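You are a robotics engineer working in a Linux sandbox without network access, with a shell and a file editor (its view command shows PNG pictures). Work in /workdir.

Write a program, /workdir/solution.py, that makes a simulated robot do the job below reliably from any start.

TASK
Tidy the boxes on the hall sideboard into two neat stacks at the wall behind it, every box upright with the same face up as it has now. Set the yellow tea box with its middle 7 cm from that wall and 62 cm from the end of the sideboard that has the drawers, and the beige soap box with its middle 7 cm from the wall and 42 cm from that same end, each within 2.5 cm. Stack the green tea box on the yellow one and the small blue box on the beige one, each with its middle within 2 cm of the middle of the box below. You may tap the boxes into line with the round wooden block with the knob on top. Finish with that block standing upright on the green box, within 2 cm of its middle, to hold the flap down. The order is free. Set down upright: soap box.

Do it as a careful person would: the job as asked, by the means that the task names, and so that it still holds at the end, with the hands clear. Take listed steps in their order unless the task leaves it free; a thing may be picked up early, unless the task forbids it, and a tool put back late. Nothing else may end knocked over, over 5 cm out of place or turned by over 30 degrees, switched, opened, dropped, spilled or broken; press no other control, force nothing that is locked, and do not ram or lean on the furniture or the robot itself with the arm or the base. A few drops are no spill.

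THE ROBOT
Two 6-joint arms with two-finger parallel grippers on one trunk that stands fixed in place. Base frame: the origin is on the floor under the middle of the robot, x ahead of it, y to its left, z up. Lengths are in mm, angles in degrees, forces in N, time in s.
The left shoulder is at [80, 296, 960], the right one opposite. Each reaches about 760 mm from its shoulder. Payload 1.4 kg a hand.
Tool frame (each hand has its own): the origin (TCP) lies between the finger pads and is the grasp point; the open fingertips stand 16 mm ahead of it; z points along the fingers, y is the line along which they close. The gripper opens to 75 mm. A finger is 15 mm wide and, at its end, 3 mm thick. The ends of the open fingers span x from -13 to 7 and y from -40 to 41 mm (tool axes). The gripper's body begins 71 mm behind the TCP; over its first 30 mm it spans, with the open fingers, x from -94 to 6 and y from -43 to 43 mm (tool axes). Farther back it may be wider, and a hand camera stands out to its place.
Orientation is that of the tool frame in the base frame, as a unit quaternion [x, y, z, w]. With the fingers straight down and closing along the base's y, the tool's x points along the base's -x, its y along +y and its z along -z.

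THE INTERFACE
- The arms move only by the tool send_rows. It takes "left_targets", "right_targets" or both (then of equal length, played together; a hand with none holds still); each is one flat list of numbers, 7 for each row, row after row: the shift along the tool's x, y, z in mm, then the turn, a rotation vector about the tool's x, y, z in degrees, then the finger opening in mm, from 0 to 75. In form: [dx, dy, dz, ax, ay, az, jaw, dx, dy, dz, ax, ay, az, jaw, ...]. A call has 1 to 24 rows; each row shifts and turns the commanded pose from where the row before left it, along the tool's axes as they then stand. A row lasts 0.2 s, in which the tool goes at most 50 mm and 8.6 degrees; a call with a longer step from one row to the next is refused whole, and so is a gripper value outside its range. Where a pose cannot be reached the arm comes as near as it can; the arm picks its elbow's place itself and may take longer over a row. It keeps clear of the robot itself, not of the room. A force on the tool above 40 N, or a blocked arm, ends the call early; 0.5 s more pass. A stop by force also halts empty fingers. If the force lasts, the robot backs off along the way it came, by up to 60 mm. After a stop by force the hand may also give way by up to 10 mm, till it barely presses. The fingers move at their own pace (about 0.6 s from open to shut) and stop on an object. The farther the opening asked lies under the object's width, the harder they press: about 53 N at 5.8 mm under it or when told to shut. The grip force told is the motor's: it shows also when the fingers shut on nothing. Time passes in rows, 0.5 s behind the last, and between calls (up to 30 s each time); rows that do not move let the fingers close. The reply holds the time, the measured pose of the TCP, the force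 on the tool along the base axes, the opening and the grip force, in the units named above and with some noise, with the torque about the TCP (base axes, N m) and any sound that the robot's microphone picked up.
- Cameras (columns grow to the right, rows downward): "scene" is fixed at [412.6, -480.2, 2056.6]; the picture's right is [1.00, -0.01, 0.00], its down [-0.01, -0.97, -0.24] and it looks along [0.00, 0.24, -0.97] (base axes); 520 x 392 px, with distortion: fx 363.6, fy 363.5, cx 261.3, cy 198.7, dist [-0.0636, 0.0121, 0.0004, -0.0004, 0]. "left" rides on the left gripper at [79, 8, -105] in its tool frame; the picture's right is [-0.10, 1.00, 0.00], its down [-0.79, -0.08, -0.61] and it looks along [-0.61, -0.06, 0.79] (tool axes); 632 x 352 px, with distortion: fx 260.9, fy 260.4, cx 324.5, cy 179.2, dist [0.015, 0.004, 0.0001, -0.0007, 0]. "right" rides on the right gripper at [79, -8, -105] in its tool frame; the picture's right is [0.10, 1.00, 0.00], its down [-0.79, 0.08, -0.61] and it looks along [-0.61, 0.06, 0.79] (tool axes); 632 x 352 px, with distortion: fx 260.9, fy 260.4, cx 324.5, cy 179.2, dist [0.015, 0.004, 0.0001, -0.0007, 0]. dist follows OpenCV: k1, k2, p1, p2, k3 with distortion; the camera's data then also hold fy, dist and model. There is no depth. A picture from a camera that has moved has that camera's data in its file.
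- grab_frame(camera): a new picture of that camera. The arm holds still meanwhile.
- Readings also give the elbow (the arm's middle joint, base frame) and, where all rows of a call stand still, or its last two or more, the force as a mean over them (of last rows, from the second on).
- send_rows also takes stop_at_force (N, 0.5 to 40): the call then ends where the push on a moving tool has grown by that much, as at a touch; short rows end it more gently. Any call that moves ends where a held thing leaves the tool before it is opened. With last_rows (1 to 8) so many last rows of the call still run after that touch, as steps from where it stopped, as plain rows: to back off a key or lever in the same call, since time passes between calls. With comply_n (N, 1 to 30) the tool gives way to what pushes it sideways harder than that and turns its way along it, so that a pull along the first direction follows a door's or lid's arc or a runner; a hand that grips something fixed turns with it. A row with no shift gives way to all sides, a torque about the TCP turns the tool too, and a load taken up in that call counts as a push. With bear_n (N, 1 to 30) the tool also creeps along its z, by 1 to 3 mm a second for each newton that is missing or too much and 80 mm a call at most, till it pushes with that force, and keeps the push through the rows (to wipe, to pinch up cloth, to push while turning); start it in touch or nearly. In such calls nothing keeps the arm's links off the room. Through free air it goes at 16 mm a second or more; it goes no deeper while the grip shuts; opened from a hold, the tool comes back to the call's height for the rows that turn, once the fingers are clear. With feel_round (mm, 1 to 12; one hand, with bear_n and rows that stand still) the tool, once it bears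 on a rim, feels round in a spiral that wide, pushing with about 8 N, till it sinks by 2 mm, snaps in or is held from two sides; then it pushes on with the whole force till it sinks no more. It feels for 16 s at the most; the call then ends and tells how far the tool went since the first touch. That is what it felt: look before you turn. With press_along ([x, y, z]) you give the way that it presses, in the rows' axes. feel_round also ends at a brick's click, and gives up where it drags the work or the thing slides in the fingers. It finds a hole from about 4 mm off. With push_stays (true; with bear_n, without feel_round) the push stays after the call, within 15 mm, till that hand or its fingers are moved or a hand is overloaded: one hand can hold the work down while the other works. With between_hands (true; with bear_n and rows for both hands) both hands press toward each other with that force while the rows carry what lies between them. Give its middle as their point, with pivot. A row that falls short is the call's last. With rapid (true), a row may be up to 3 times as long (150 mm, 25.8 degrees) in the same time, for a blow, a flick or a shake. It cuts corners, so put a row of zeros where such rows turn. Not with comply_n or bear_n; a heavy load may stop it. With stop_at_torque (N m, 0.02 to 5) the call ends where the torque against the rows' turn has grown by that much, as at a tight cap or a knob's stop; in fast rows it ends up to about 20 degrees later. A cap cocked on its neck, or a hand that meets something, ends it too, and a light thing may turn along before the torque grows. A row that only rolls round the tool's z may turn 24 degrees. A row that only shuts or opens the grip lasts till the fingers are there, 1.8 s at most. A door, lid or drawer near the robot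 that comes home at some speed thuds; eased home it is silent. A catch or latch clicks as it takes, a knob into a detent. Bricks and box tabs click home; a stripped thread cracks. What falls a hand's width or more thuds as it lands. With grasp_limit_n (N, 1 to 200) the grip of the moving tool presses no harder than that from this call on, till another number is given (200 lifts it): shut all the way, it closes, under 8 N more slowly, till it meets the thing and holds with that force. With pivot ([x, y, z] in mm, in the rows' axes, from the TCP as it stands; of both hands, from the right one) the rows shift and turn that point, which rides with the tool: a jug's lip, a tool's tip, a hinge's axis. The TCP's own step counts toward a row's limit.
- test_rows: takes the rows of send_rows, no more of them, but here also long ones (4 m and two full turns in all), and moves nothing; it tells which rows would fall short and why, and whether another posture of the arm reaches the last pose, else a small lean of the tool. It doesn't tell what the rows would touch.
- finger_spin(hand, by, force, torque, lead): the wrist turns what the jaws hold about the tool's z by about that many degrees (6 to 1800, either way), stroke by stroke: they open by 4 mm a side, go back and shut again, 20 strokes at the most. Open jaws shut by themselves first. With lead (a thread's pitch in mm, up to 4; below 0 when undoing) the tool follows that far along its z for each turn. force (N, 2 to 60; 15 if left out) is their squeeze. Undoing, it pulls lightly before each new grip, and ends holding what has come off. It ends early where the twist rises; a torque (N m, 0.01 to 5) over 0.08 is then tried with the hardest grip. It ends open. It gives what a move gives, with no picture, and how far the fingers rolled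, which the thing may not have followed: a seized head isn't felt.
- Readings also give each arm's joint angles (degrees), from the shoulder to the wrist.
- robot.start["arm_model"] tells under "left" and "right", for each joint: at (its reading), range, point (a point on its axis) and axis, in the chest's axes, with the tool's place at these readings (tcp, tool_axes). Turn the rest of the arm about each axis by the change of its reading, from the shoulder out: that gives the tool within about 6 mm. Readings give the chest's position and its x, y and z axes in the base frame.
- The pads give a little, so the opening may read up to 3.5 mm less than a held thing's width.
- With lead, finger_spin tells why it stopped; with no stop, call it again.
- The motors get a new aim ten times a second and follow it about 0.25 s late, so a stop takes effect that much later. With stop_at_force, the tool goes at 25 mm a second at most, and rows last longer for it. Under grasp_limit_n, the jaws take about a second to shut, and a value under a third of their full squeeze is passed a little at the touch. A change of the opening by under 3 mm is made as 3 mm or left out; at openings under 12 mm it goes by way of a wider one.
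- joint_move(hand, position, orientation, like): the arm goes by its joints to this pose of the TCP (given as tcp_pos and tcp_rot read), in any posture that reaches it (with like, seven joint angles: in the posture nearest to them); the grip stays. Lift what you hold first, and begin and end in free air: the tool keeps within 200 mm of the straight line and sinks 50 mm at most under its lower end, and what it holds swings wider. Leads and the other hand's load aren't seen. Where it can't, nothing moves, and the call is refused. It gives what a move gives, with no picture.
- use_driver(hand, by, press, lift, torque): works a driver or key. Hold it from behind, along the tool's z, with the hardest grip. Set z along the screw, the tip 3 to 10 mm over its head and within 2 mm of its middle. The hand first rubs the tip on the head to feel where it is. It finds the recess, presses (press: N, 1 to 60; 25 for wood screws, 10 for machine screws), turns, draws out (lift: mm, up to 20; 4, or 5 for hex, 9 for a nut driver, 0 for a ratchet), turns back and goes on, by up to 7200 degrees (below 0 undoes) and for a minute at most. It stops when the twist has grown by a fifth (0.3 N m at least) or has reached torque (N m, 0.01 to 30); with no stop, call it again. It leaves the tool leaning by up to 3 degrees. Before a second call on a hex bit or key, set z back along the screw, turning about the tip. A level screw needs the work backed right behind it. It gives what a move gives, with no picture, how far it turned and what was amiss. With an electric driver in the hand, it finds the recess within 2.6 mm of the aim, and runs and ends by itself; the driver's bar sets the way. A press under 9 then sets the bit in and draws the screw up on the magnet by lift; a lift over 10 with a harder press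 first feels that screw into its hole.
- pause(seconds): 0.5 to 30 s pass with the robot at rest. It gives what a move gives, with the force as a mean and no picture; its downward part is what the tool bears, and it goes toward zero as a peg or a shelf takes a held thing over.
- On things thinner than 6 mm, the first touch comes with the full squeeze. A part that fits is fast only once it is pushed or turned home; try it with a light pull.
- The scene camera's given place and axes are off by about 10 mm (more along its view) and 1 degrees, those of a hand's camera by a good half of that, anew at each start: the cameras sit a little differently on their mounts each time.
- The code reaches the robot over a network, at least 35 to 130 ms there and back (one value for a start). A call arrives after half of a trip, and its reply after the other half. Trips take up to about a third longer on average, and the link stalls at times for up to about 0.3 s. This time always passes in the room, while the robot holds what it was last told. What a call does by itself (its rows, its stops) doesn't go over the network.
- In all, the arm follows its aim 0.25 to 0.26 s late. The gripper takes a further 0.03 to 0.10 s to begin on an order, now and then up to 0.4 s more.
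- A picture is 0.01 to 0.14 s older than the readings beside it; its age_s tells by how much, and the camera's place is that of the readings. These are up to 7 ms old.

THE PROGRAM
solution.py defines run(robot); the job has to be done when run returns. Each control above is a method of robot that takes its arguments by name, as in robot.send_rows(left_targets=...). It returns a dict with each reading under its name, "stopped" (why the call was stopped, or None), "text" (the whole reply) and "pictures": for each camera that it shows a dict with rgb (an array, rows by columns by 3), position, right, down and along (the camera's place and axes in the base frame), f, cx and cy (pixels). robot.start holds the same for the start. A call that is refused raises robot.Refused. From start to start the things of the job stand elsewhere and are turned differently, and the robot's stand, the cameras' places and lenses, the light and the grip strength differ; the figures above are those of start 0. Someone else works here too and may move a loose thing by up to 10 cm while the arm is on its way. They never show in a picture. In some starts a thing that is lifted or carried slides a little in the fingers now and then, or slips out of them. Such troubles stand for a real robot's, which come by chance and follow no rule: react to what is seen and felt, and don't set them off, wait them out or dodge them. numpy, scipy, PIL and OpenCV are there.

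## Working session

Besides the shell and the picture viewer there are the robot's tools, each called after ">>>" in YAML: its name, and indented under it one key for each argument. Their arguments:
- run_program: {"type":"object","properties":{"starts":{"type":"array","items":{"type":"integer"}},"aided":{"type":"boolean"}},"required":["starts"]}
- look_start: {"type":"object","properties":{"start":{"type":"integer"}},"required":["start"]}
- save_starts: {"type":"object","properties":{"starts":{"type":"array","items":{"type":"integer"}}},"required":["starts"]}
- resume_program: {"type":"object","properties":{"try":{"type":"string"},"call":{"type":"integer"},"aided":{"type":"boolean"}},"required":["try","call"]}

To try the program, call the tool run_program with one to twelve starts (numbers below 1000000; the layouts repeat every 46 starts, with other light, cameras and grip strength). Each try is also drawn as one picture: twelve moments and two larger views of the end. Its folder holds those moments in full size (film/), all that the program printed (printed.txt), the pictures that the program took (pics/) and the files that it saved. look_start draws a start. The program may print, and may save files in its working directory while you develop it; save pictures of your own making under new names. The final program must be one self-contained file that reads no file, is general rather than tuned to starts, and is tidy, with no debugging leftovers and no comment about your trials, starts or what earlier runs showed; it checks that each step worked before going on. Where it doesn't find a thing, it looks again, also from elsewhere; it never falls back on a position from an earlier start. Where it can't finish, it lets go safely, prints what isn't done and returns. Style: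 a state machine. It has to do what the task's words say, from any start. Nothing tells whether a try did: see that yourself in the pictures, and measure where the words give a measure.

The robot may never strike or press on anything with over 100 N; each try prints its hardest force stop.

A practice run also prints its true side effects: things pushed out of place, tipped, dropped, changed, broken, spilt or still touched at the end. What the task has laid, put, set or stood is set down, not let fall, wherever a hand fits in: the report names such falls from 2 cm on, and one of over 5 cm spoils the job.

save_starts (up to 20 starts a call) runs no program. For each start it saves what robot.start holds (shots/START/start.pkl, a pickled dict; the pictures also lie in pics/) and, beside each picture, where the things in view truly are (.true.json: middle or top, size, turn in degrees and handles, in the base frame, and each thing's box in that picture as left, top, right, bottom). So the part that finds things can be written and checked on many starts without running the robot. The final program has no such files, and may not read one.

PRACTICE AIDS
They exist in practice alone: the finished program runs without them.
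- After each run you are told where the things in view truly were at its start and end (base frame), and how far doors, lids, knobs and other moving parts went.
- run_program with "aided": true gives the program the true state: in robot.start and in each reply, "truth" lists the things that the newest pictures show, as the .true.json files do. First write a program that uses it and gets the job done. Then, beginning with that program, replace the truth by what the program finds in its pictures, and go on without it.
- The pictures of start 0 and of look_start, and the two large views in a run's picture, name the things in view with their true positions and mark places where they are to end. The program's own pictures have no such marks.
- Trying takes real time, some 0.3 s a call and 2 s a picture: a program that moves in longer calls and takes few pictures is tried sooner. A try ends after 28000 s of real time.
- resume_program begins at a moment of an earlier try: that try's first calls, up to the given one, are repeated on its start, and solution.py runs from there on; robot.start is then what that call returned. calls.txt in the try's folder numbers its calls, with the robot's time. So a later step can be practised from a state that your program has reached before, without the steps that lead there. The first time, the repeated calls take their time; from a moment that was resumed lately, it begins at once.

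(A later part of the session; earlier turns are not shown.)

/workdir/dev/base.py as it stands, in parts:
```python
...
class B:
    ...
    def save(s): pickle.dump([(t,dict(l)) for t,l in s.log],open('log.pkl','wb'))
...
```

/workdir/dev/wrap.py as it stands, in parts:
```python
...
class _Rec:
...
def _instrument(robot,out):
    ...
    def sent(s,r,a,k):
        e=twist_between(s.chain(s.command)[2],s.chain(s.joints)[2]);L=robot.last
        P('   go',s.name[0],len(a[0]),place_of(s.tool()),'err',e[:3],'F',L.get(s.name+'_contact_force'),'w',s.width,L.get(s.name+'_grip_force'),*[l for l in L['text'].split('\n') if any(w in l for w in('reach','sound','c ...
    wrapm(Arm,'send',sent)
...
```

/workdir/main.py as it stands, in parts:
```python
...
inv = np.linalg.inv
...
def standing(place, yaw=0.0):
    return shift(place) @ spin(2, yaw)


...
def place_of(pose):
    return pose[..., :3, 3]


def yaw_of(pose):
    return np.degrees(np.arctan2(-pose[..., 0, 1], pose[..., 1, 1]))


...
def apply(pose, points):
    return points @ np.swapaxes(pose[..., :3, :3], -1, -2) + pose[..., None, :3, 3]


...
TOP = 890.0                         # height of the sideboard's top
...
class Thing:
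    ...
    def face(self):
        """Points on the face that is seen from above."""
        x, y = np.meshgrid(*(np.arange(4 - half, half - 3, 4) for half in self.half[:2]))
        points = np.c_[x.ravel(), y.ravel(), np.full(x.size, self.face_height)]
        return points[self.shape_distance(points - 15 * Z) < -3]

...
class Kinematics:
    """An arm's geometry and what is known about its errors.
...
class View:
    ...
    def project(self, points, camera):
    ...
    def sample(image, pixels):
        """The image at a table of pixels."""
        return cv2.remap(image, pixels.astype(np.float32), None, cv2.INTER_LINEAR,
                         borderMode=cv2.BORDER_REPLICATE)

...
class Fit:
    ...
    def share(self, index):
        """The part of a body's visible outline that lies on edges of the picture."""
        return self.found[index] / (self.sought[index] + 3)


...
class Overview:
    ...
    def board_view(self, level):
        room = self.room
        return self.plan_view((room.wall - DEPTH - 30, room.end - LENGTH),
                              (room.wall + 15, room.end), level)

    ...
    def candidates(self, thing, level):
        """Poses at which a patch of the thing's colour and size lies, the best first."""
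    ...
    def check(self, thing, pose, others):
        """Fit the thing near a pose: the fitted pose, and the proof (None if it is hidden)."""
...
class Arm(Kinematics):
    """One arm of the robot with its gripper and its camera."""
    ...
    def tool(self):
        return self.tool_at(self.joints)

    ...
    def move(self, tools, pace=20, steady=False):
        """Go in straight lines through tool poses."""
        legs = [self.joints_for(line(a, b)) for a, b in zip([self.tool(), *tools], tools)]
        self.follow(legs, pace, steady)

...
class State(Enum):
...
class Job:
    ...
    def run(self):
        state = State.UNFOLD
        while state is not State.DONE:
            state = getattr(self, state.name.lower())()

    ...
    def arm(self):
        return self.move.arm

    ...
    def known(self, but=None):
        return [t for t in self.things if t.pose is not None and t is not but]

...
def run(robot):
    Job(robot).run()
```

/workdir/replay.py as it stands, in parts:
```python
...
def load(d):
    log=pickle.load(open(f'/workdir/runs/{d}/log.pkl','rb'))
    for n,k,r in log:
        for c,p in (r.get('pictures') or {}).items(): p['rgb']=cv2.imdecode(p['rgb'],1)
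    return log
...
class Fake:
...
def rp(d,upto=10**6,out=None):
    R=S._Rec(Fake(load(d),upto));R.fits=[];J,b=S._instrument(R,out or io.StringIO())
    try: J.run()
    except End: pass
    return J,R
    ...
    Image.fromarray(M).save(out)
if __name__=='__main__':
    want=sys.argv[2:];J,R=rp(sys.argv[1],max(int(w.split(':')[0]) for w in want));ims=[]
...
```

>>> run_program:
  starts: [0,2,7,13,24,38]
  aided: true

```text
start 0: the program ran to its end; ended at 281 s after 185 calls; force stops 0; side effects: none; picture: runs/010_start0/film.png
truly, at the start (base frame, mm): camomile box middle [458.0, -328.0, 926.0], turned -180.0 degrees; hall sideboard top [530.0, -150.0, 890.0], turned -180.0 degrees; mint tea box middle [455.0, -202.0, 926.0], turned -180.0 degrees; laundry soap bar middle [585.0, -21.0, 920.0], turned -90.0 degrees; dye box middle [462.0, 111.0, 940.0], turned -90.0 degrees; grater pusher middle [424.0, -102.0, 941.0], turned 11.0 degrees; hall bulb drawer middle [465.0, 150.0, 731.0], slid to 0.0 (shut 0.0, open 210.0); moth paper box middle [423.0, -409.0, 560.0], turned -92.0 degrees; moth paper box middle [482.0, -404.0, 560.0], turned -91.0 degrees; hall cupboard left door middle [356.0, -252.0, 482.0], turned to 0.0 degrees (shut 0.0, open 105.0); hall linen drawer middle [465.0, 150.0, 498.0], slid to 0.0 (shut 0.0, open 210.0); hall cupboard right door middle [356.0, -552.0, 482.0], turned to 0.0 degrees (shut 0.0, open 105.0)
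truly, at the end (base frame, mm): camomile box middle [678.0, -205.0, 926.0], turned 179.0 degrees; hall sideboard top [530.0, -150.0, 890.0], turned -180.0 degrees; mint tea box middle [677.0, -201.0, 998.0], turned -178.0 degrees; laundry soap bar middle [671.0, -8.0, 920.0], turned 179.0 degrees; dye box middle [669.0, -2.0, 1000.0], turned -180.0 degrees; grater pusher middle [673.0, -200.0, 1085.0], turned 16.0 degrees
truly, parts that move: hall bulb drawer slides from 0 (shut) to 210 (open) mm: 0 at the start, 0 to 0 on the way, 0 at the end; hall cupboard left door turns from 0 (shut) to 105 (open) degrees: 0 at the start, 0 to 0 on the way, 0 at the end; hall linen drawer slides from 0 (shut) to 210 (open) mm: 0 at the start, 0 to 0 on the way, 0 at the end; hall cupboard right door turns from 0 (shut) to 105 (open) degrees: 0 at the start, 0 to 0 on the way, 0 at the end
soap* soap blue gree* yell gree bloc t=281.2

start 2: the program ran to its end; ended at 283 s after 178 calls; force stops 0; side effects: none; picture: runs/010_start2/film.png
truly, at the start (base frame, mm): camomile box middle [456.0, -260.0, 926.0], turned -180.0 degrees; hall sideboard top [530.0, -100.0, 890.0], turned -180.0 degrees; mint tea box middle [483.0, -181.0, 926.0], turned -180.0 degrees; laundry soap bar middle [405.0, 147.0, 920.0], turned -90.0 degrees; dye box middle [468.0, 181.0, 940.0], turned -90.0 degrees; grater pusher middle [397.0, -88.0, 941.0], turned -150.0 degrees; hall bulb drawer middle [465.0, 200.0, 731.0], slid to 0.0 (shut 0.0, open 210.0); moth paper box middle [423.0, -359.0, 560.0], turned -92.0 degrees; moth paper box middle [482.0, -354.0, 560.0], turned -91.0 degrees; hall cupboard right door middle [356.0, -502.0, 482.0], turned to 0.0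 degrees (shut 0.0, open 105.0); hall cupboard left door middle [356.0, -202.0, 482.0], turned to 0.0 degrees (shut 0.0, open 105.0)
truly, at the end (base frame, mm): camomile box middle [676.0, -157.0, 926.0], turned 180.0 degrees; hall sideboard top [530.0, -100.0, 890.0], turned -180.0 degrees; mint tea box middle [675.0, -153.0, 998.0], turned -178.0 degrees; laundry soap bar middle [676.0, 42.0, 920.0], turned 1.0 degrees; dye box middle [680.0, 40.0, 1000.0], turned -180.0 degrees; grater pusher middle [668.0, -149.0, 1085.0], turned 168.0 degrees; hall bulb drawer middle [465.0, 200.0, 731.0], slid to 0.0 (shut 0.0, open 210.0)
truly, parts that move: hall bulb drawer slides from 0 (shut) to 210 (open) mm: 0 at the start, 0 to 0 on the way, 0 at the end; hall cupboard right door turns from 0 (shut) to 105 (open) degrees: 0 at the start, 0 to 0 on the way, 0 at the end; hall cupboard left door turns from 0 (shut) to 105 (open) degrees: 0 at the start, 0 to 0 on the way, 0 at the end; hall linen drawer slides from 0 (shut) to 210 (open) mm: 0 at the start, 0 to 0 on the way, 0 at the end
blue* soap blue gree* yell gree bloc t=282.6

start 7: the program ran to its end; ended at 338 s after 215 calls; force stops 0; side effects: none; picture: runs/010_start7/film.png
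truly, at the start (base frame, mm): camomile box middle [482.0, -200.0, 926.0], turned -180.0 degrees; hall sideboard top [530.0, 0.0, 890.0], turned -180.0 degrees; mint tea box middle [475.0, 25.0, 926.0], turned -180.0 degrees; laundry soap bar middle [527.0, 185.0, 920.0], turned -90.0 degrees; dye box middle [480.0, 256.0, 940.0], turned -90.0 degrees; grater pusher middle [365.0, -63.0, 941.0], turned -176.0 degrees; hall bulb drawer middle [465.0, 300.0, 731.0], slid to 0.0 (shut 0.0, open 210.0); moth paper box middle [423.0, -259.0, 560.0], turned -92.0 degrees; moth paper box middle [482.0, -254.0, 560.0], turned -91.0 degrees; hall linen drawer middle [465.0, 300.0, 498.0], slid to 0.0 (shut 0.0, open 210.0); hall cupboard left door middle [356.0, -102.0, 482.0], turned to 0.0 degrees (shut 0.0, open 105.0); hall cupboard right door middle [356.0, -402.0, 482.0], turned to 0.0 degrees (shut 0.0, open 105.0)
truly, at the end (base frame, mm): camomile box middle [666.0, -59.0, 926.0], turned -178.0 degrees; hall sideboard top [530.0, 0.0, 890.0], turned -180.0 degrees; mint tea box middle [667.0, -58.0, 998.0], turned -178.0 degrees; laundry soap bar middle [667.0, 140.0, 920.0], turned 1.0 degrees; dye box middle [663.0, 137.0, 1000.0], turned 1.0 degrees; grater pusher middle [665.0, -57.0, 1085.0], turned -179.0 degrees; hall bulb drawer middle [465.0, 300.0, 731.0], slid to 0.0 (shut 0.0, open 210.0)
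truly, parts that move: hall bulb drawer slides from 0 (shut) to 210 (open) mm: 0 at the start, 0 to 0 on the way, 0 at the end; hall linen drawer slides from 0 (shut) to 210 (open) mm: 0 at the start, 0 to 0 on the way, 0 at the end; hall cupboard left door turns from 0 (shut) to 105 (open) degrees: 0 at the start, 0 to 0 on the way, 0 at the end; hall cupboard right door turns from 0 (shut) to 105 (open) degrees: 0 at the start, 0 to 0 on the way, 0 at the end; hall light switch turns from -8 (shut) to 8 (open) degrees: 8 at the start, 8 to 8 on the way, 8 at the end
blue* soap* soap blue yell bloc* gree bloc t=337.6

start 13: the program ran to its end; ended at 289 s after 191 calls; force stops 0; side effects: none; picture: runs/010_start13/film.png
truly, at the start (base frame, mm): camomile box middle [469.0, -259.0, 926.0], turned -180.0 degrees; hall sideboard top [530.0, -100.0, 890.0], turned -180.0 degrees; mint tea box middle [470.0, -180.0, 926.0], turned -180.0 degrees; laundry soap bar middle [439.0, 51.0, 920.0], turned -90.0 degrees; dye box middle [462.0, 168.0, 940.0], turned -90.0 degrees; grater pusher middle [405.0, -91.0, 941.0], turned 38.0 degrees; hall bulb drawer middle [465.0, 200.0, 731.0], slid to 0.0 (shut 0.0, open 210.0); hall cupboard right door middle [356.0, -502.0, 482.0], turned to 0.0 degrees (shut 0.0, open 105.0); hall linen drawer middle [465.0, 200.0, 498.0], slid to 0.0 (shut 0.0, open 210.0)
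truly, at the end (base frame, mm): camomile box middle [673.0, -158.0, 926.0], turned -180.0 degrees; hall sideboard top [530.0, -100.0, 890.0], turned -180.0 degrees; mint tea box middle [670.0, -157.0, 998.0], turned -179.0 degrees; laundry soap bar middle [675.0, 39.0, 920.0], turned -2.0 degrees; dye box middle [678.0, 36.0, 1000.0], turned -4.0 degrees; grater pusher middle [665.0, -154.0, 1085.0], turned 3.0 degrees; hall bulb drawer middle [465.0, 200.0, 731.0], slid to 0.0 (shut 0.0, open 210.0)
truly, parts that move: hall bulb drawer slides from 0 (shut) to 210 (open) mm: 0 at the start, 0 to 0 on the way, 0 at the end; hall cupboard right door turns from 0 (shut) to 105 (open) degrees: 0 at the start, 0 to 0 on the way, 0 at the end; hall linen drawer slides from 0 (shut) to 210 (open) mm: 0 at the start, 0 to 0 on the way, 0 at the end
blue* soap blue gree* yell gree bloc t=289.0

start 24: the program ran to its end; ended at 9 s after 5 calls; force stops 0; side effects: none; picture: runs/010_start24/film.png
truly, at the start (base frame, mm): camomile box middle [509.0, -263.0, 926.0], turned -180.0 degrees; hall sideboard top [580.0, -100.0, 890.0], turned -180.0 degrees; mint tea box middle [505.0, -173.0, 926.0], turned -180.0 degrees; laundry soap bar middle [432.0, 87.0, 920.0], turned -90.0 degrees; dye box middle [503.0, 142.0, 940.0], turned -90.0 degrees; grater pusher middle [566.0, -55.0, 941.0], turned -159.0 degrees; hall bulb drawer middle [515.0, 200.0, 731.0], slid to 0.0 (shut 0.0, open 210.0); moth paper box middle [473.0, -359.0, 560.0], turned -92.0 degrees; moth paper box middle [532.0, -354.0, 560.0], turned -91.0 degrees; hall cupboard left door middle [406.0, -202.0, 482.0], turned to 0.0 degrees (shut 0.0, open 105.0)
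truly, at the end (base frame, mm): camomile box middle [509.0, -263.0, 926.0], turned -180.0 degrees; hall sideboard top [580.0, -100.0, 890.0], turned -180.0 degrees; mint tea box middle [505.0, -173.0, 926.0], turned -180.0 degrees; laundry soap bar middle [432.0, 87.0, 920.0], turned -90.0 degrees; dye box middle [503.0, 142.0, 940.0], turned -90.0 degrees; grater pusher middle [566.0, -55.0, 941.0], turned -159.0 degrees; hall bulb drawer middle [515.0, 200.0, 731.0], slid to 0.0 (shut 0.0, open 210.0)
truly, parts that move: hall bulb drawer slides from 0 (shut) to 210 (open) mm: 0 at the start, 0 to 0 on the way, 0 at the end; hall cupboard left door turns from 0 (shut) to 105 (open) degrees: 0 at the start, 0 to 0 on the way, 0 at the end
Not done: beige soap box, small blue box, yellow tea box, green tea box, wooden block
(survey>GIVE_UP@5) (give_up>DONE@5) t=8.4

start 38: the program ran to its end; ended at 250 s after 168 calls; force stops 0; side effects: none; picture: runs/010_start38/film.png
truly, at the start (base frame, mm): camomile box middle [434.0, -244.0, 926.0], turned -180.0 degrees; hall sideboard top [480.0, -50.0, 890.0], turned -180.0 degrees; mint tea box middle [419.0, -149.0, 926.0], turned -180.0 degrees; laundry soap bar middle [490.0, 122.0, 920.0], turned -90.0 degrees; dye box middle [421.0, 214.0, 940.0], turned -90.0 degrees; grater pusher middle [452.0, -2.0, 941.0], turned -41.0 degrees; hall bulb drawer middle [415.0, 250.0, 731.0], slid to 0.0 (shut 0.0, open 210.0); hall light switch middle [200.0, -769.0, 1150.0], turned to 8.0 degrees (shut -8.0, open 8.0)
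truly, at the end (base frame, mm): camomile box middle [624.0, -109.0, 926.0], turned 180.0 degrees; hall sideboard top [480.0, -50.0, 890.0], turned -180.0 degrees; mint tea box middle [623.0, -108.0, 998.0], turned -178.0 degrees; laundry soap bar middle [630.0, 87.0, 920.0], turned -1.0 degrees; dye box middle [632.0, 86.0, 1000.0], turned -1.0 degrees; grater pusher middle [617.0, -107.0, 1085.0], turned -40.0 degrees
truly, parts that move: hall bulb drawer slides from 0 (shut) to 210 (open) mm: 0 at the start, 0 to 0 on the way, 0 at the end; hall light switch turns from -8 (shut) to 8 (open) degrees: 8 at the start, 8 to 8 on the way, 8 at the end
soap blue (approach>WITHDRAW@46) blue* blue yell gree bloc t=250.3
```

```bash
cd /workdir && cat > fr2.py <<'E'
import sys,pickle
from replay import *
def collect(d):
    rec=[]
    f=getattr(Arm.send,'_f',Arm.send)
    R=S._Rec(Fake(load(d),10**6));R.fits=[];J,b=S._instrument(R,io.StringIO())
    def g(self,aims,**k):
        c0=self.command.copy();j0=self.joints.copy()
        f(self,aims,**k)
        held=J.things.index(J.thing) if J.move and J.move.arm is self and self.opening==0 else -1
        z=(self.tool()@inv(J.grip))[2,3] if held>=0 and J.grip is not None else None
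        import inspect
        st=[fr.function for fr in inspect.stack(0) if fr.function.upper() in State.__members__][0]
        rec.append(dict(d=d,arm=self.name,c0=c0,j0=j0,aims=np.array(aims),c=self.command.copy(),j=self.joints.copy(),w=self.width,op=self.opening,held=held,z=z,st=st,F=R.last[self.name+'_contact_force']))
    Arm.send=g
    try: J.run()
    except End: pass
    Arm.send=f
    return rec
if __name__=='__main__':
    for d in sys.argv[1:]:
        pickle.dump(collect(d),open(f'runs/{d}/rec.pkl','wb'))
E
export OMP_NUM_THREADS=1; (python fr2.py 009_start6 010_start0 010_start2 & python fr2.py 010_start7 010_start13 010_start38; wait); ls runs/*/rec.pkl; grep SURVEY runs/010_start24/out.txt; grep -A3 -B8 "APPROACH -> WITH" runs/010_start38/out.txt | cut -c1-200
```

```text
runs/009_start6/rec.pkl
runs/010_start0/rec.pkl
runs/010_start13/rec.pkl
runs/010_start2/rec.pkl
runs/010_start38/rec.pkl
runs/010_start7/rec.pkl
[  4   8.4] UNFOLD -> SURVEY 
[  5   8.4] SURVEY -> GIVE_UP soap NONE | blue e[-1.   2.2  0. ] y4 tilt 0/0 | yell e[-1.7  0.7  0. ] y-0 tilt 0/0 | gree e[-1.4  1.   0. ] y0 tilt 0/0 | bloc e[-0.8  1.   0. ] y-0 tilt 0/0
[ 39  57.9] CHOOSE -> APPROACH blue:r p12 b18 h86 s-0 [439.3 214.  890. ]>[648.   88.1 950. ] z18 c9
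[ 40  64.7]    go r 19 [ 436.6  180.8 1029.1] err [-2.8 -0.8  5.2] F [-6.4, -5.3, -0.8] w 58.1 0.1
[ 41  64.7]    loc r sc0.76 n51 blue0.92 e[-0.7  1.5  0. ] y1 tilt 0/0
[ 42  66.1]    go r 3 [ 442.5  186.6 1012.1] err [-1.4 -1.3  4.1] F [-6.8, -5.9, -0.5] w 58.1 0.1
[ 43  66.1]    loc r sc0.82 n114 blue0.94 e[3.8 1.5 0. ] y-3 tilt 0/0
[ 44  67.6]    go r 3 [ 447.8  186.7 1004.7] err [ 2.2 -2.2 -4.3] F [2.5, 0.3, -0.7] w 58.1 0.1
[ 45  67.6]    loc r sc0.89 n163 blue0.94 e[-0.1  2.   0. ] y-4 tilt 0/0
[ 46  69.0]    go r 3 [ 439.2  188.9 1010.8] err [ 1.8 -1.2 -7.1] F [4.5, 4.8, 0.0] w 58.1 0.0
[ 46  69.0] APPROACH -> WITHDRAW 
[ 47  73.5]    go r 19 [ 291.7 -304.9 1080.4] err [2.6 1.  3.6] F [1.3, -1.3, 2.0] w 58.1 0.1
[ 47  73.5] WITHDRAW -> SURVEY 
[ 48  73.5] SURVEY -> CHOOSE soap e[1.3 1.5 0. ] y0 tilt 0/0 | blue e[-2.3  0.5  0. ] y-0 tilt 0/0 | yell e[-1.   0.1  0. ] y-0 tilt 0/0 | gree e[-0.4  0.2  0. ] y0 tilt 0/0 | bloc e[-1.1  0.6  0. ] y
```

```bash
cd /workdir && python - <<'E'
from replay import *
log=load('010_start24')
im=log[5][2]['pictures']['scene']['rgb']
a=cv2.resize(im,None,fx=2,fy=2,interpolation=cv2.INTER_CUBIC)
Image.fromarray(a).save('pics/a.png')
E
```

```text
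(no output)
```

View /workdir/pics/a.png

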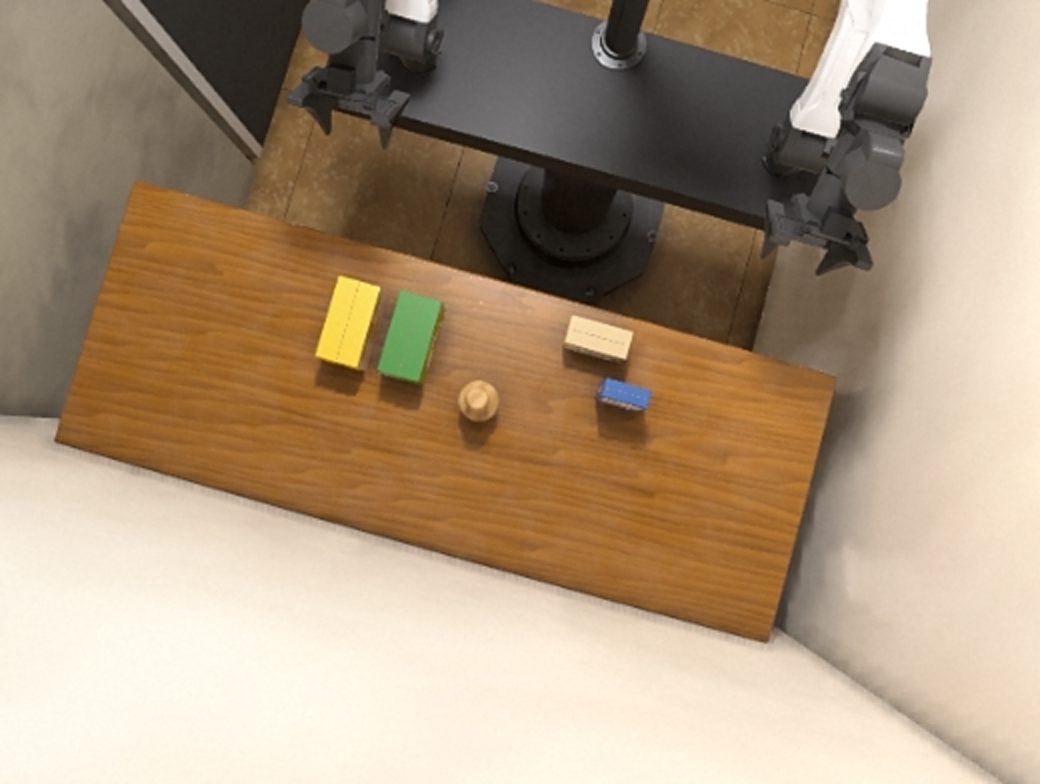

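```bash
cd /workdir && grep chk runs/010_start24/out.txt; python - <<'E'
from replay import *
np.set_printoptions(precision=2,suppress=True,linewidth=200)
J,R=rp('010_start24');o=J.overview;t=J.things[0]
print(o.room.wall,o.room.end)
for p in o.candidates(t,TOP):
    q,pr=o.check(t,p,J.known(t));print(place_of(p),yaw_of(p),place_of(q),yaw_of(q),pr, R.fits[-1][3].share(0))
_,board,seen=o.board_view(TOP);med=np.median(board[seen],0)
for t in J.things:
    pose=t.pose if t.pose is not None else standing((432,87,890),90)
    c=o.view.sample(o.view.colour,o.view.project(apply(pose,t.face()),o.camera)[None])[0]
    print(t.name,np.median(c,0)-med,t.colour)
E
```

```text
[  5   8.4]    chk blue 0.43 [497.4 149.8 890. ]
[  5   8.4]    chk blue 0.44 [496.4  88.3 890. ]
[  5   8.4]    chk blue 0.33 [473.7 101.1 890. ]
[  5   8.4]    chk gree 0.52 [ 537.2 -193.1  890. ]
[  5   8.4]    chk gree 0.45 [ 470.  -193.4  890. ]
[  5   8.4]    chk gree 0.46 [ 527.4 -221.9  890. ]
[  5   8.4]    chk yell 0.58 [ 542.3 -284.1  890. ]
[  5   8.4]    chk yell 0.57 [ 474.1 -283.8  890. ]
[  5   8.4]    chk yell 0.5 [ 531.7 -312.3  890. ]
[  5   8.4]    chk bloc 0.51 [419.7  92.3 890. ]
[  5   8.4]    chk bloc 0.37 [ 410.4 -197.   890. ]
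[  5   8.4]    chk bloc 0.35 [ 409.  -166.9  890. ]
Not done: beige soap box, small blue box, yellow tea box, green tea box, wooden block
794.0934910510504 438.4929528072155
[ 806.1 -582.5  890. ] 90.0 [ 804.7 -580.5  890. ] 89.96794574110476 0.5058217144641309 0.2601626016260163
[ 806.1 -534.5  890. ] 90.0 [ 804.8 -530.7  890. ] 89.77512226749636 0.4794875409702066 0.23387096774193547
[ 806.1 -468.5  890. ] 90.0 [ 804.8 -464.2  890. ] 89.87766404194221 0.4902335330063052 0.2440944881889764
[ 806.1 -426.5  890. ] 90.0 [ 804.7 -423.5  890. ] 89.91462606601915 0.48829635644432745 0.2421875
beige soap box [-0.3  0.4  0.7] (-0.24, 0.37, 0.65)
small blue box [-0.6  1.   0.3] (-0.68, 1.09, 0.05)
yellow tea box [-0.3 -0.2  0.5] (-0.24, -0.5, 0.44)
green tea box [-0.8  0.1  0.2] (-0.88, 0.04, 0.13)
wooden block [-0.1  0.2  0.4] (-0.17, 0.29, 0.59)
```

```bash
cd /workdir && cat > fr3.py <<'E'
import pickle,glob,numpy as np
from main import *
np.set_printoptions(precision=2,suppress=True,linewidth=200)
K=Kinematics('left',np.eye(4))
for f in sorted(glob.glob('runs/*/rec.pkl')):
  rec=pickle.load(open(f,'rb'))
  for arm in('left','right'):
    out=[];
    for j in range(6):
        X_=[];y=[]
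        for r in rec:
            if r['arm']!=arm or r['held']>=0: continue
            A=np.vstack([r['c0'],r['aims']])[:,j]
            # monotone run length at the end
            d=np.diff(A);s=np.sign(d[-1]);k=len(d)-1
            while k>0 and np.sign(d[k-1])==s:k-=1
            run=A[-1]-A[k]
            if abs(run)>2: X_.append([1,-s]);y.append(r['j'][j]-r['c'][j])
        X_=np.array(X_);y=np.array(y);b=np.linalg.lstsq(X_,y,rcond=None)[0];out.append((*b,np.std(y-X_@b)))
    o=np.array(out).T;print(f[5:-8],arm[0],'sag',o[0],'b',o[1],'sd',o[2])
E
python fr3.py
```

```text
009_start6 l sag [-0.12 -0.08  0.18  0.03 -0.18 -0.14] b [0.23 0.59 0.56 0.51 0.48 0.45] sd [0.44 0.39 0.34 0.23 0.43 0.32]
009_start6 r sag [ 0.03 -0.07  0.17 -0.03  0.06 -0.02] b [0.31 0.5  0.51 0.47 0.43 0.32] sd [0.27 0.3  0.21 0.31 0.34 0.26]
010_start0 l sag [-0.02 -0.22 -0.05 -0.01  0.08  0.04] b [0.18 0.42 0.54 0.35 0.03 0.12] sd [0.07 0.08 0.13 0.17 0.   0.  ]
010_start0 r sag [ 0.1  -0.01  0.06  0.12  0.06  0.16] b [0.3  0.51 0.57 0.55 0.4  0.24] sd [0.31 0.29 0.31 0.34 0.37 0.24]
010_start13 l sag [-0.11  0.06 -0.13  0.05 -0.2  -0.12] b [0.3  0.48 0.47 0.55 0.51 0.39] sd [0.31 0.35 0.37 0.42 0.21 0.27]
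010_start13 r sag [-0.22 -0.23  0.34  0.01 -0.09 -0.15] b [0.22 0.44 0.52 0.36 0.41 0.42] sd [0.4  0.26 0.27 0.27 0.31 0.32]
010_start2 l sag [-0.06 -0.   -0.02 -0.   -0.04  0.1 ] b [0.23 0.43 0.42 0.44 0.52 0.48] sd [0.11 0.29 0.28 0.4  0.22 0.28]
010_start2 r sag [-0.21 -0.08  0.1   0.01 -0.19 -0.08] b [0.12 0.52 0.51 0.36 0.44 0.34] sd [0.2  0.34 0.42 0.34 0.21 0.21]
010_start38 l sag [ 0.04 -0.19  0.38 -0.33  0.09  0.12] b [0.15 0.39 0.39 0.33 0.27 0.35] sd [0.24 0.29 0.24 0.28 0.29 0.19]
010_start38 r sag [-0.13 -0.07  0.07  0.06 -0.08 -0.08] b [0.28 0.53 0.55 0.65 0.41 0.35] sd [0.2  0.27 0.21 0.19 0.19 0.24]
010_start7 l sag [ 0.94 -0.8   1.39 -0.93  1.58  1.58] b [0.6  0.55 0.88 0.54 0.82 0.74] sd [1.81 1.02 1.42 1.33 1.64 1.66]
010_start7 r sag [ 0.26  0.2  -0.22  0.2   0.19  0.19] b [0.37 0.38 0.41 0.49 0.59 0.33] sd [0.32 0.27 0.26 0.27 0.28 0.31]
```

```bash
cd /workdir && cat > fr4.py <<'E'
import pickle,glob,numpy as np
from main import *
np.set_printoptions(precision=2,suppress=True,linewidth=200)
B=np.array([.25,.55,.55,.5,.45,.35])
def sim(r,B,sag=0):
    q=r['j0'].copy()
    for c in r['aims']: q=np.clip(q,c+sag-B,c+sag+B)
    return q
if __name__=='__main__':
  from collections import defaultdict
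  D=defaultdict(list)
  for f in sorted(glob.glob('runs/*/rec.pkl')):
    for r in pickle.load(open(f,'rb')):
        e=r['j']-sim(r,B)
        if abs(e).max()>1.6 and r['held']<0: print(f[5:-8],r['st'],len(r['aims']),e,r['aims'][-1]-r['aims'][-2],r['j'])
        else: D[r['st'],r['held']>=0,len(r['aims'])>4].append(e)
  for k in sorted(D): print(k,len(D[k]),'mean',np.mean(D[k],0),'sd',np.std(D[k],0))
E
python fr4.py
```

```text
009_start6 grasp 2 [-0.09 -0.17  0.96 -2.17 -0.07 -0.06] [-0.05 -0.2   0.23  0.57 -0.01 -0.27] [  0.9   47.52  46.68  84.34  39.34 -92.18]
009_start6 grasp 2 [ 0.03  0.15  0.98 -2.98 -0.03 -0.06] [-0.   -0.2  -0.25  0.56  0.08  0.14] [  0.92  47.67  46.58  84.67  39.31 -92.24]
010_start13 unfold 11 [-1.05 -0.63  0.32  0.03 -1.61 -0.6 ] [ 2.01 -3.14  2.36 -1.46 -0.02  2.01] [ -1.3  -44.64 120.97  53.89  88.71  -0.95]
010_start7 release 2 [-0.02 -1.56  2.24 -2.26  0.26  1.14] [0. 0. 0. 0. 0. 0.] [-5.94 37.87 65.37 47.28 85.29 -6.95]
010_start7 release 8 [-0.05 -1.5   3.87 -2.08  0.29  1.18] [ 0.05 -0.68 -0.05  0.73  0.03  0.04] [-5.3  28.02 68.39 56.   85.34 -6.87]
010_start7 withdraw 9 [ 3.7  -1.67  1.21 -0.61  3.91  3.68] [ 0.38 -5.73  4.46 -0.48  0.41  0.65] [  3.45 -45.68 121.85  53.25  93.46   3.33]
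010_start7 approach 16 [ 0.02 -2.98  5.33 -5.07 -0.05  3.47] [-0.26  3.27 -2.35  0.94 -2.18 -3.2 ] [ -8.29  34.98  67.48  71.45  33.57 -78.76]
010_start7 approach 2 [ 0.02 -2.84  5.01 -5.05 -0.09  3.06] [ 0.27  1.18 -1.04  0.59 -0.32 -0.79] [ -8.25  37.48  65.09  72.64  32.88 -80.74]
010_start7 grasp 2 [-0.07 -2.53  4.94 -4.55 -0.26  2.66] [ 0.16 -0.27  0.38 -0.13  0.07  0.35] [ -8.02  37.52  65.4   73.01  32.78 -80.79]
010_start7 grasp 2 [-0.05 -2.01  4.49 -4.85  0.1   2.72] [ 0.07 -0.41  0.34 -0.22  0.21  0.21] [ -7.85  37.36  65.68  72.37  32.88 -80.17]
010_start7 grasp 2 [-0.08 -1.13  3.7  -3.87 -0.08  2.21] [-0.01 -0.33  0.2   0.1   0.16 -0.1 ] [ -7.89  37.51  65.42  73.33  32.86 -80.66]
010_start7 grasp 8 [ 0.15 -1.66  3.36 -4.34  0.46  2.93] [ 0.59  0.07  0.61 -1.53  0.21  0.98] [  0.69  36.13  76.39  50.2   35.61 -65.83]
010_start7 grasp 2 [ 0.03 -0.9   2.7  -3.89  0.14  2.3 ] [ 0.04  0.01  0.64 -0.82 -0.31  0.55] [  0.69  35.97  77.47  48.84  35.57 -65.21]
010_start7 grasp 2 [ 0.01 -0.81  2.22 -3.34  0.3   2.19] [ 0.02 -0.1   0.34 -0.17 -0.21  0.16] [  0.71  35.97  77.96  48.4   35.31 -64.59]
010_start7 withdraw 10 [ 5.1  -1.74  1.65 -0.63  5.04  4.4 ] [-1.49 -3.14  0.64  2.53 -1.09 -1.03] [  5.35 -45.75 122.3   52.23  95.49   4.75]
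010_start7 approach 9 [ 0.56  0.7   0.3  -1.03  1.84  1.53] [ 1.65  2.81 -0.23 -2.8   1.36  1.1 ] [ 23.41   3.78 117.2    6.76 109.55  15.55]
010_start7 withdraw 13 [ 4.77 -1.87  1.73 -0.61  4.78  3.94] [-0.99 -3.58  2.07  1.65 -0.73 -0.63] [  5.02 -45.87 122.38  52.25  95.23   4.29]
010_start7 grasp 2 [ 0.02 -0.83  1.31 -1.84  1.3   0.74] [-0.02 -0.01 -0.01  0.52 -0.33 -0.02] [ -8.12  20.22 108.21  -9.45  77.76  -4.9 ]
010_start7 withdraw 12 [ 3.85 -1.49  1.61 -0.67  3.69  3.42] [-1.08 -3.48  2.21  1.79 -0.91 -0.61] [  4.1  -45.5  122.25  52.19  94.14   3.77]
('approach', False, False) 59 mean [-0.02  0.06  0.16 -0.1   0.01 -0.  ] sd [0.17 0.31 0.35 0.39 0.31 0.31]
('approach', False, True) 41 mean [-0.02 -0.03  0.11  0.03  0.03  0.07] sd [0.23 0.32 0.4  0.46 0.39 0.26]
('calibrate', False, True) 35 mean [-0.09 -0.16  0.11 -0.01 -0.01 -0.06] sd [0.34 0.31 0.35 0.26 0.33 0.26]
('carry', True, False) 16 mean [-0.02  0.27  0.15  0.94 -0.1   0.05] sd [0.14 0.24 0.29 0.62 0.2  0.18]
('carry', True, True) 60 mean [-0.03  0.09  0.59  0.7  -0.03  0.09] sd [0.14 0.5  0.72 0.94 0.37 0.32]
('grasp', False, False) 74 mean [-0.03  0.01  0.05 -0.04  0.05  0.04] sd [0.13 0.24 0.3  0.4  0.34 0.27]
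('grasp', False, True) 37 mean [-0.   -0.05  0.16 -0.05  0.02  0.05] sd [0.13 0.27 0.42 0.46 0.39 0.28]
('grasp', True, False) 42 mean [-0.    0.01  0.09 -0.19  0.03  0.06] sd [0.11 0.22 0.52 0.73 0.33 0.43]
('lift', True, False) 42 mean [0.   0.23 0.35 0.46 0.13 0.09] sd [0.11 0.26 0.51 0.78 0.37 0.46]
('release', False, False) 41 mean [ 0.02  0.    0.16 -0.08  0.07  0.04] sd [0.07 0.23 0.35 0.4  0.21 0.15]
('release', False, True) 41 mean [-0.03  0.27  0.11 -0.05  0.05  0.12] sd [0.14 0.24 0.41 0.39 0.42 0.33]
('set_down', True, False) 152 mean [-0.01  0.23  0.37  0.44  0.01  0.08] sd [0.11 0.63 0.65 1.16 0.31 0.27]
('set_down', True, True) 6 mean [ 0.02  0.15  0.71  0.37 -0.15  0.03] sd [0.04 0.45 0.75 1.11 0.25 0.14]
('unfold', False, True) 21 mean [-0.06 -0.2   0.12  0.07 -0.1  -0.06] sd [0.19 0.21 0.23 0.18 0.38 0.18]
('withdraw', False, True) 39 mean [ 0.04 -0.38  0.15 -0.04 -0.02  0.06] sd [0.55 0.27 0.35 0.3  0.49 0.38]
```

```bash
cd /workdir && grep -v chk runs/010_start7/out.txt | grep -n -i "reach\|sound\|heard" | cut -c1-260; grep -h -i "reach\|sound\|heard" runs/010_start*/out.txt | wc -l; grep -v chk runs/010_start7/out.txt | awk '/CHOOSE -> APPROACH soap/{n++} n==2' | sed -n 12,40p | cut -c1-260
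```

```text
0
[ 77 119.5]    go l 2 [549.1 157.2 932. ] err [1.7 2.1 2.3] F [-1.4, 0.9, 0.1] w 41.7 29.4
[ 77 119.5] GRASP -> LIFT 
[ 78 121.0]    go l 4 [546.1 157.5 934.5] err [ -3.    0.4 -15.5] F [2.0, -0.3, -4.7] w 41.7 30.3
[ 79 121.0]    held sc0.68 n106 [-0.2  1.6 -3.7  0.3  3.8 -1. ]
[ 79 121.0]    loc l sc0.92 n141 blue0.93 gree0.93 e[0.9 1.5 2.2] y0 tilt 2/2
[ 79 121.0] LIFT -> CARRY 
[ 80 124.9]    go l 14 [661.5 137.3 937.1] err [ -7.2   5.1 -11.1] F [-9.7, 2.5, -3.3] w 41.7 30.3
[ 81 124.9]    held sc0.76 n106 [-0.1  0.8  0.6 -0.3 -0.9  1.1]
[ 81 124.9]    loc l sc0.88 n77  e[2.2 3.2 3. ] y-1 tilt 3/5
[ 81 124.9] CARRY -> SET_DOWN 
[ 82 126.7]    go l 4 [667.2 134.9 939.1] err [ -8.7   6.7 -15.2] F [-5.9, 2.0, -2.2] w 41.7 29.6
[ 83 128.0]    go l 3 [670.2 133.4 939. ] err [ -6.9   7.  -20. ] F [1.5, -0.4, -0.2] w 41.7 30.0
[ 84 129.0]    go l 2 [669.8 133.  935.2] err [ -5.6   6.9 -28.4] F [-0.2, -0.2, -3.2] w 41.7 30.0
[ 85 130.3]    go l 3 [671.  133.  934.5] err [ -3.4   6.8 -22.9] F [8.0, -2.7, -0.5] w 41.7 30.4
[ 86 131.5]    go l 3 [671.  132.2 933.9] err [ -1.3   6.  -17.8] F [10.2, -2.1, 0.4] w 41.7 29.6
[ 87 132.8]    go l 3 [669.1 133.9 933.8] err [ -0.9   6.8 -12.9] F [-9.8, 3.7, -4.1] w 41.7 30.7
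[ 87 132.8] SET_DOWN -> RELEASE 
[ 88 135.1]    go l 2 [669.  134.4 933.7] err [ -1.    7.3 -13. ] F [0.8, -0.2, 0.0] w 74.7 0.0
[ 89 137.5]    go l 9 [598.8 131.3 989.7] err [ 4.4  3.7 -5.4] F [4.3, -1.1, -1.3] w 74.7 0.2
[ 90 137.5]    loc l sc0.88 n208 soap0.84 e[4.2 0.4 0. ] y-1 tilt 0/0
[ 90 137.5] RELEASE -> WITHDRAW 
[ 91 141.3]    go l 13 [ 266.9  288.8 1079.2] err [-0.5 -6.9  0. ] F [0.3, -3.2, -0.6] w 74.7 0.0
[ 91 141.3] WITHDRAW -> SURVEY 
[ 92 141.3] SURVEY -> CHOOSE soap e[1.2 0.4 0. ] y-0 tilt 0/0 | blue e[1.6 2.  0. ] y1 tilt 0/0 | yell e[1.2 0.2 0. ] y-0 tilt 0/0 | gree e[0.9 1.2 0. ] y-0 tilt 0/0 | bloc e[-0.2  1.9  0. ] y-0 tilt 0/0
[ 92 141.3] CHOOSE -> APPROACH blue:l p27 b10 h62 s0 [585.2 339.7 890. ]>[666.7 131.1 950. ] z18 c3
[ 93 145.2]    go l 9 [506.5 342.5 982.3] err [-6.2 -0.6 -1.5] F [-2.8, -0.6, 0.8] w 57.9 0.1
[ 94 145.2]    loc l sc0.86 n215 soap0.73 blue0.95 e[4.  3.2 0. ] y1 tilt 0/0
[ 95 147.1]    go l 4 [524.4 345.7 975.9] err [-7.4  0.2 -3. ] F [-5.1, -1.6, -1.7] w 57.9 0.0
[ 96 147.1]    loc l sc0.91 n227 soap0.83 blue0.96 e[3.  3.9 0. ] y1 tilt 0/0
```

```bash
cd /workdir && python - <<'E'
from replay import *
np.set_printoptions(precision=2,suppress=True,linewidth=200)
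log=load('010_start7')
print(log[80][2]['text'])
print('---');print(log[88][2]['text'][:400])
from collections import Counter
import re,glob
C=Counter()
for d in glob.glob('runs/01*'):
    for n,k,r in pickle.load(open(d+'/log.pkl','rb')):
        for l in r['text'].split('\n'):
            if not re.match(r'(left_|right_|clock|chest|truth)',l): C[re.sub(r'[-\d.]+','#',l)[:200]]+=1
for k,v in C.most_common(30): print(v,k)
rec=pickle.load(open('runs/010_start7/rec.pkl','rb'))
for r in rec:
    if r['held']==0 or r['st']=='release' and r['arm']=='left': print(r['st'],r['c'],r['j']-r['c'])
E
```

```text
clock: 124.9
left_tcp_pos: [670.4, 145.2, 933.3]
left_tcp_rot: [-0.014, 0.906, 0.003, 0.423]
left_contact_force: [-9.7, 2.5, -3.3]
left_torque: [-0.01, -0.08, 0.05]
left_grip_width: 41.7
left_grip_force: 30.3
left_joint angles: [17.0, 51.5, 0.0, 52.6, 27.3, 103.8, 12.4]
left_elbow: [277.0, 233.9, 1123.8]
right_tcp_pos: [275.6, -300.4, 1075.6]
right_tcp_rot: [0.001, 0.906, -0.001, 0.424]
right_contact_force: [0.0, -0.2, 0.2]
right_torque: [0.01, -0.07, -0.07]
right_grip_width: 75.0
right_grip_force: 0.1
right_joint angles: [0.0, -44.5, 0.0, 121.2, 53.2, 90.2, 0.0]
right_elbow: [-105.1, -299.9, 1148.1]
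left joints allow a turn about the tool's z of: [130.0, -100.0]
chest position: [-0.0, 0.2, 960.0]
chest axes: [[1.0, 0.0, -0.0001], [0.0, 1.0, 0.0], [0.0001, 0.0, 1.0]]
---
clock: 135.1
left_tcp_pos: [678.1, 142.3, 930.4]
left_tcp_rot: [-0.016, 0.894, -0.005, 0.449]
left_contact_force: [0.8, -0.2, 0.0]
left_mean force: [-0.28, 0.22, -0.05]
left_torque: [-0.01, -0.04, 0.02]
left_grip_width: 74.7
left_grip_force: 0.0
left_joint angles: [17.1, 50.7, 0.0, 56.9, 20.3, 103.9, 12.3]
left_elbow: [273.8, 233.9, 1127.0]
right_tcp_pos: [275.6, -300.4, 1075.6]
right_tcp_rot: [0.
392 right joints allow a turn about the tool's z of: [#, #]
317 taken
233 left joints allow a turn about the tool's z of: [#, #]
release [-5.67 39.98 62.58 50.04 84.58 -8.44] [-0.26 -2.11  2.79 -2.76  0.71  1.49]
release [-5.   28.97 65.01 58.58 84.93 -7.87] [-0.3  -0.95  3.38 -2.58  0.41  0.99]
grasp [  0.91  37.23  75.53  52.06  34.56 -66.98] [-0.22 -1.32  3.25 -4.7   0.39  2.71]
lift [  0.69  35.29  75.64  51.11  34.95 -64.27] [-0.01  0.52  2.9  -3.69  0.55  2.21]
carry [ 19.01  20.54 102.56   6.12 105.8   13.48] [-0.14  0.2   1.32  1.35  0.43  0.8 ]
set_down [ 18.56  21.94  98.93   7.27 104.58  13.49] [0.25 0.45 1.41 1.11 1.49 0.89]
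set_down [ 18.12  22.84 100.54   4.72 103.4   13.36] [0.5  0.35 0.28 2.15 1.63 1.02]
set_down [ 17.87  22.94 101.67   3.68 103.27  13.24] [0.56 0.34 0.19 1.36 1.65 1.15]
release [ 17.87  22.94 101.67   3.68 103.27  13.24] [0.32 0.26 0.26 0.22 1.35 1.02]
release [ 24.04   6.74 110.52  12.23 108.16  17.19] [ 0.17  1.14 -0.41 -0.73  1.14  1.05]
grasp [ 18.54  22.02 105.64  -0.81 102.53  10.34] [ 0.18 -0.11  0.15 -0.65  1.72  1.13]
lift [ 18.71  20.47 103.42   2.35 104.25  11.47] [ 0.13  1.35  0.66 -0.19  0.43  0.84]
carry [ 17.05  52.13  50.13  27.09 102.79  11.63] [-0.01 -0.49  2.26  0.32  1.16  0.86]
set_down [ 17.2   51.79  51.09  23.57 102.82  11.63] [-0.17  0.45  0.43  2.71  0.93  0.88]
set_down [ 17.34  50.77  52.89  21.27 102.9   11.55] [-0.3   1.35 -0.44  3.07  0.66  0.9 ]
set_down [ 17.48  49.87  53.76  20.91 103.17  11.54] [-0.31  2.17 -0.25  2.41  0.71  0.89]
set_down [ 17.49  49.24  56.55  18.41 103.11  11.55] [-0.36  1.95 -0.53  2.02  0.72  0.81]
set_down [ 17.53  49.46  56.83  18.8  103.11  11.63] [-0.32  1.07  1.03 -0.36  0.79  0.79]
set_down [ 17.5   50.34  55.27  21.18 103.03  11.65] [-0.35  0.41  1.58 -0.95  0.98  0.67]
release [ 17.5   50.34  55.27  21.18 103.03  11.65] [-0.41  0.48  1.39 -0.68  0.91  0.67]
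release [ 20.28  30.13  77.97  19.14 105.28  13.35] [-0.44  0.95 -0.26 -0.58  0.38  0.63]
release [ 18.63  40.04  60.92  18.71 106.31  11.08] [-0.15  0.85 -0.02  0.24  1.07  0.52]
release [ 21.26  24.85  77.51  17.73 108.61  12.43] [-0.18  0.54  0.49 -0.67  0.96  0.71]
```

```bash
cd /workdir && grep -v chk runs/010_start7/out.txt | awk '/CHOOSE -> APPROACH blue/{n++} n==1' | sed -n 1,32p | cut -c1-200; python - <<'E'
import pickle,numpy as np
np.set_printoptions(precision=2,suppress=True,linewidth=200)
rec=pickle.load(open('/workdir/runs/010_start7/rec.pkl','rb'))
for r in [r for r in rec if r['arm']=='left'][5:22]: print(r['st'],len(r['aims']),r['c'],r['j']-r['c'])
E
```

```text
[ 18  26.8] CHOOSE -> APPROACH blue:l p54 b18 h62 s12 [479.8 249.  890. ]>[581.5 340.7 890. ] z18 c12
[ 19  33.4]    go l 15 [465.1 321.2 974.8] err [-3.3 -0.3  0.5] F [-3.7, -2.6, -1.6] w 57.9 0.0
[ 20  33.4]    loc l sc0.86 n280 soap0.68 blue0.90 gree0.79 e[-2.2  3.1  0. ] y0 tilt 0/0
[ 21  35.1]    go l 3 [470.2 314.  972.9] err [-1.1  3.   3.9] F [0.9, 0.6, 1.2] w 57.9 0.1
[ 22  35.1]    loc l sc0.86 n262 soap0.73 blue0.89 e[-3.1  2.3  0. ] y-0 tilt 0/0
[ 23  36.6]    go l 2 [467.9 309.4 969.3] err [-0.8  2.4  3.5] F [0.2, 1.4, 0.5] w 57.9 0.1
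[ 24  36.6]    loc l sc0.85 n255 soap0.75 blue0.86 e[-3.8  2.8  0. ] y-0 tilt 0/0
[ 24  36.6] APPROACH -> GRASP 
[ 25  38.6]    go l 5 [475.8 264.9 947. ] err [-0.6  0.9 -1.2] F [3.1, 1.2, 0.5] w 57.9 0.1
[ 26  38.6]    loc l sc0.90 n239 soap0.75 blue0.96 e[-2.   3.3  0. ] y1 tilt 0/0
[ 27  40.4]    go l 3 [477.5 267.2 949.2] err [-0.7  0.9 -3.7] F [5.1, 2.0, 1.7] w 57.9 0.1
[ 28  43.6]    go l 2 [477.3 267.2 949.9] err [-0.9  0.9 -3.2] F [2.8, 0.8, -0.1] w 25.2 14.1
[ 28  43.6] GRASP -> LIFT 
[ 29  45.0]    go l 4 [475.9 267.2 965.6] err [-1.5 -0.  -2.2] F [-8.5, -1.5, -3.8] w 25.2 14.1
[ 30  45.0]    held sc0.84 n78 [ 1.4  1.9  0.6  0.7  3.5 -3. ]
[ 30  45.0]    loc l sc0.83 n176 soap0.80 bloc0.57 e[-0.6  6.1  1.2] y4 tilt 3/0
[ 30  45.0] LIFT -> CARRY 
[ 32  54.4]    go l 37 [559.6 345.5 967. ] err [-7.   2.9 -0.9] F [-11.6, -0.7, -4.8] w 25.2 13.9
[ 33  54.4]    held sc0.83 n78 [-0.7 -0.   0.4  0.1  0.4 -0.6]
[ 33  54.4]    loc l sc0.87 n141 soap0.81 e[1.8 3.4 1. ] y5 tilt 1/2
[ 33  54.4] CARRY -> SET_DOWN 
[ 34  56.1]    go l 3 [565.8 343.1 963.1] err [-5.7  3.8  0.8] F [-7.8, -0.3, -2.3] w 25.2 14.3
[ 35  57.6]    go l 4 [567.6 342.2 953.2] err [-4.2  3.4  5.7] F [-2.0, 0.7, -0.5] w 25.2 14.2
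[ 36  58.7]    go l 2 [570.3 342.8 952.1] err [0.4 3.7 9.5] F [2.4, 0.9, 4.9] w 25.2 14.1
[ 37  60.0]    go l 3 [570.  342.7 951.9] err [ 4.9  3.8 12.9] F [2.2, 1.4, 4.1] w 25.2 14.3
[ 37  60.0] SET_DOWN -> RELEASE 
[ 38  61.2]    go l 2 [565.8 342.2 944.7] err [0.5 3.3 5.8] F [-1.1, 0.3, 0.7] w 58.2 0.0
[ 39  63.5]    go l 8 [518.1 332.1 996.6] err [-2.   2.7 -8.4] F [-1.9, -0.1, -2.2] w 58.2 0.1
[ 40  63.5]    loc l sc0.91 n322 soap0.87 blue0.94 e[3. 2. 0.] y0 tilt 0/0
[ 40  63.5] RELEASE -> WITHDRAW 
[ 41  66.4]    go l 9 [ 262.4  291.1 1080.6] err [-2.7 -5.3 -0.1] F [0.5, 0.4, 3.5] w 58.2 0.0
[ 41  66.4] WITHDRAW -> SURVEY 
approach 15 [-12.41  32.92  64.93  84.44  53.43 -88.52] [ 0.14 -1.02  1.36 -0.6   0.5   0.38]
approach 3 [-10.59  32.63  66.77  81.7   53.13 -86.25] [-0.16 -0.83  0.21 -0.07  0.73 -0.01]
approach 2 [-10.04  32.5   67.73  81.41  52.92 -86.27] [-0.27 -0.68  0.2  -0.03  0.22 -0.11]
grasp 5 [ -3.79  31.51  73.05  72.36  53.9  -78.35] [-0.39  0.35 -0.1   0.41 -0.7  -0.46]
grasp 3 [ -3.7   29.82  74.54  70.35  54.86 -76.51] [-0.28  0.77 -0.28  0.59 -0.42 -0.65]
grasp 2 [ -3.7   29.82  74.54  70.35  54.86 -76.51] [-0.13  0.31  0.24 -0.01 -0.   -0.03]
lift 4 [ -3.83  30.33  70.38  74.53  54.85 -76.54] [-0.07  0.03  0.48 -0.07 -0.15 -0.01]
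carry 37 [-6.12 37.64 60.71 51.62 85.28 -6.27] [-0.41 -2.56  4.53 -2.52  0.28  0.95]
set_down 3 [-5.56 40.38 57.06 53.48 85.06 -7.77] [-0.5  -2.37  3.98 -2.25  0.37  1.62]
set_down 4 [-5.5  40.23 60.63 50.27 84.85 -8.57] [-0.39 -2.    2.29 -1.12  0.52  1.55]
set_down 2 [-5.61 39.86 62.33 49.13 84.7  -8.5 ] [-0.32 -2.12  2.03 -2.03  0.64  1.48]
set_down 3 [-5.67 39.98 62.58 50.04 84.58 -8.44] [-0.25 -2.46  2.21 -3.27  0.76  1.43]
release 2 [-5.67 39.98 62.58 50.04 84.58 -8.44] [-0.26 -2.11  2.79 -2.76  0.71  1.49]
release 8 [-5.   28.97 65.01 58.58 84.93 -7.87] [-0.3  -0.95  3.38 -2.58  0.41  0.99]
withdraw 9 [  0.   -44.56 121.2   53.36  90.     0.  ] [ 3.45 -1.12  0.66 -0.11  3.46  3.33]
approach 16 [ -8.56  38.52  61.6   77.01  33.17 -82.58] [ 0.27 -3.53  5.88 -5.57  0.4   3.82]
approach 2 [ -8.02  40.87  59.53  78.19  32.52 -84.15] [-0.23 -3.39  5.56 -5.55  0.36  3.41]
```

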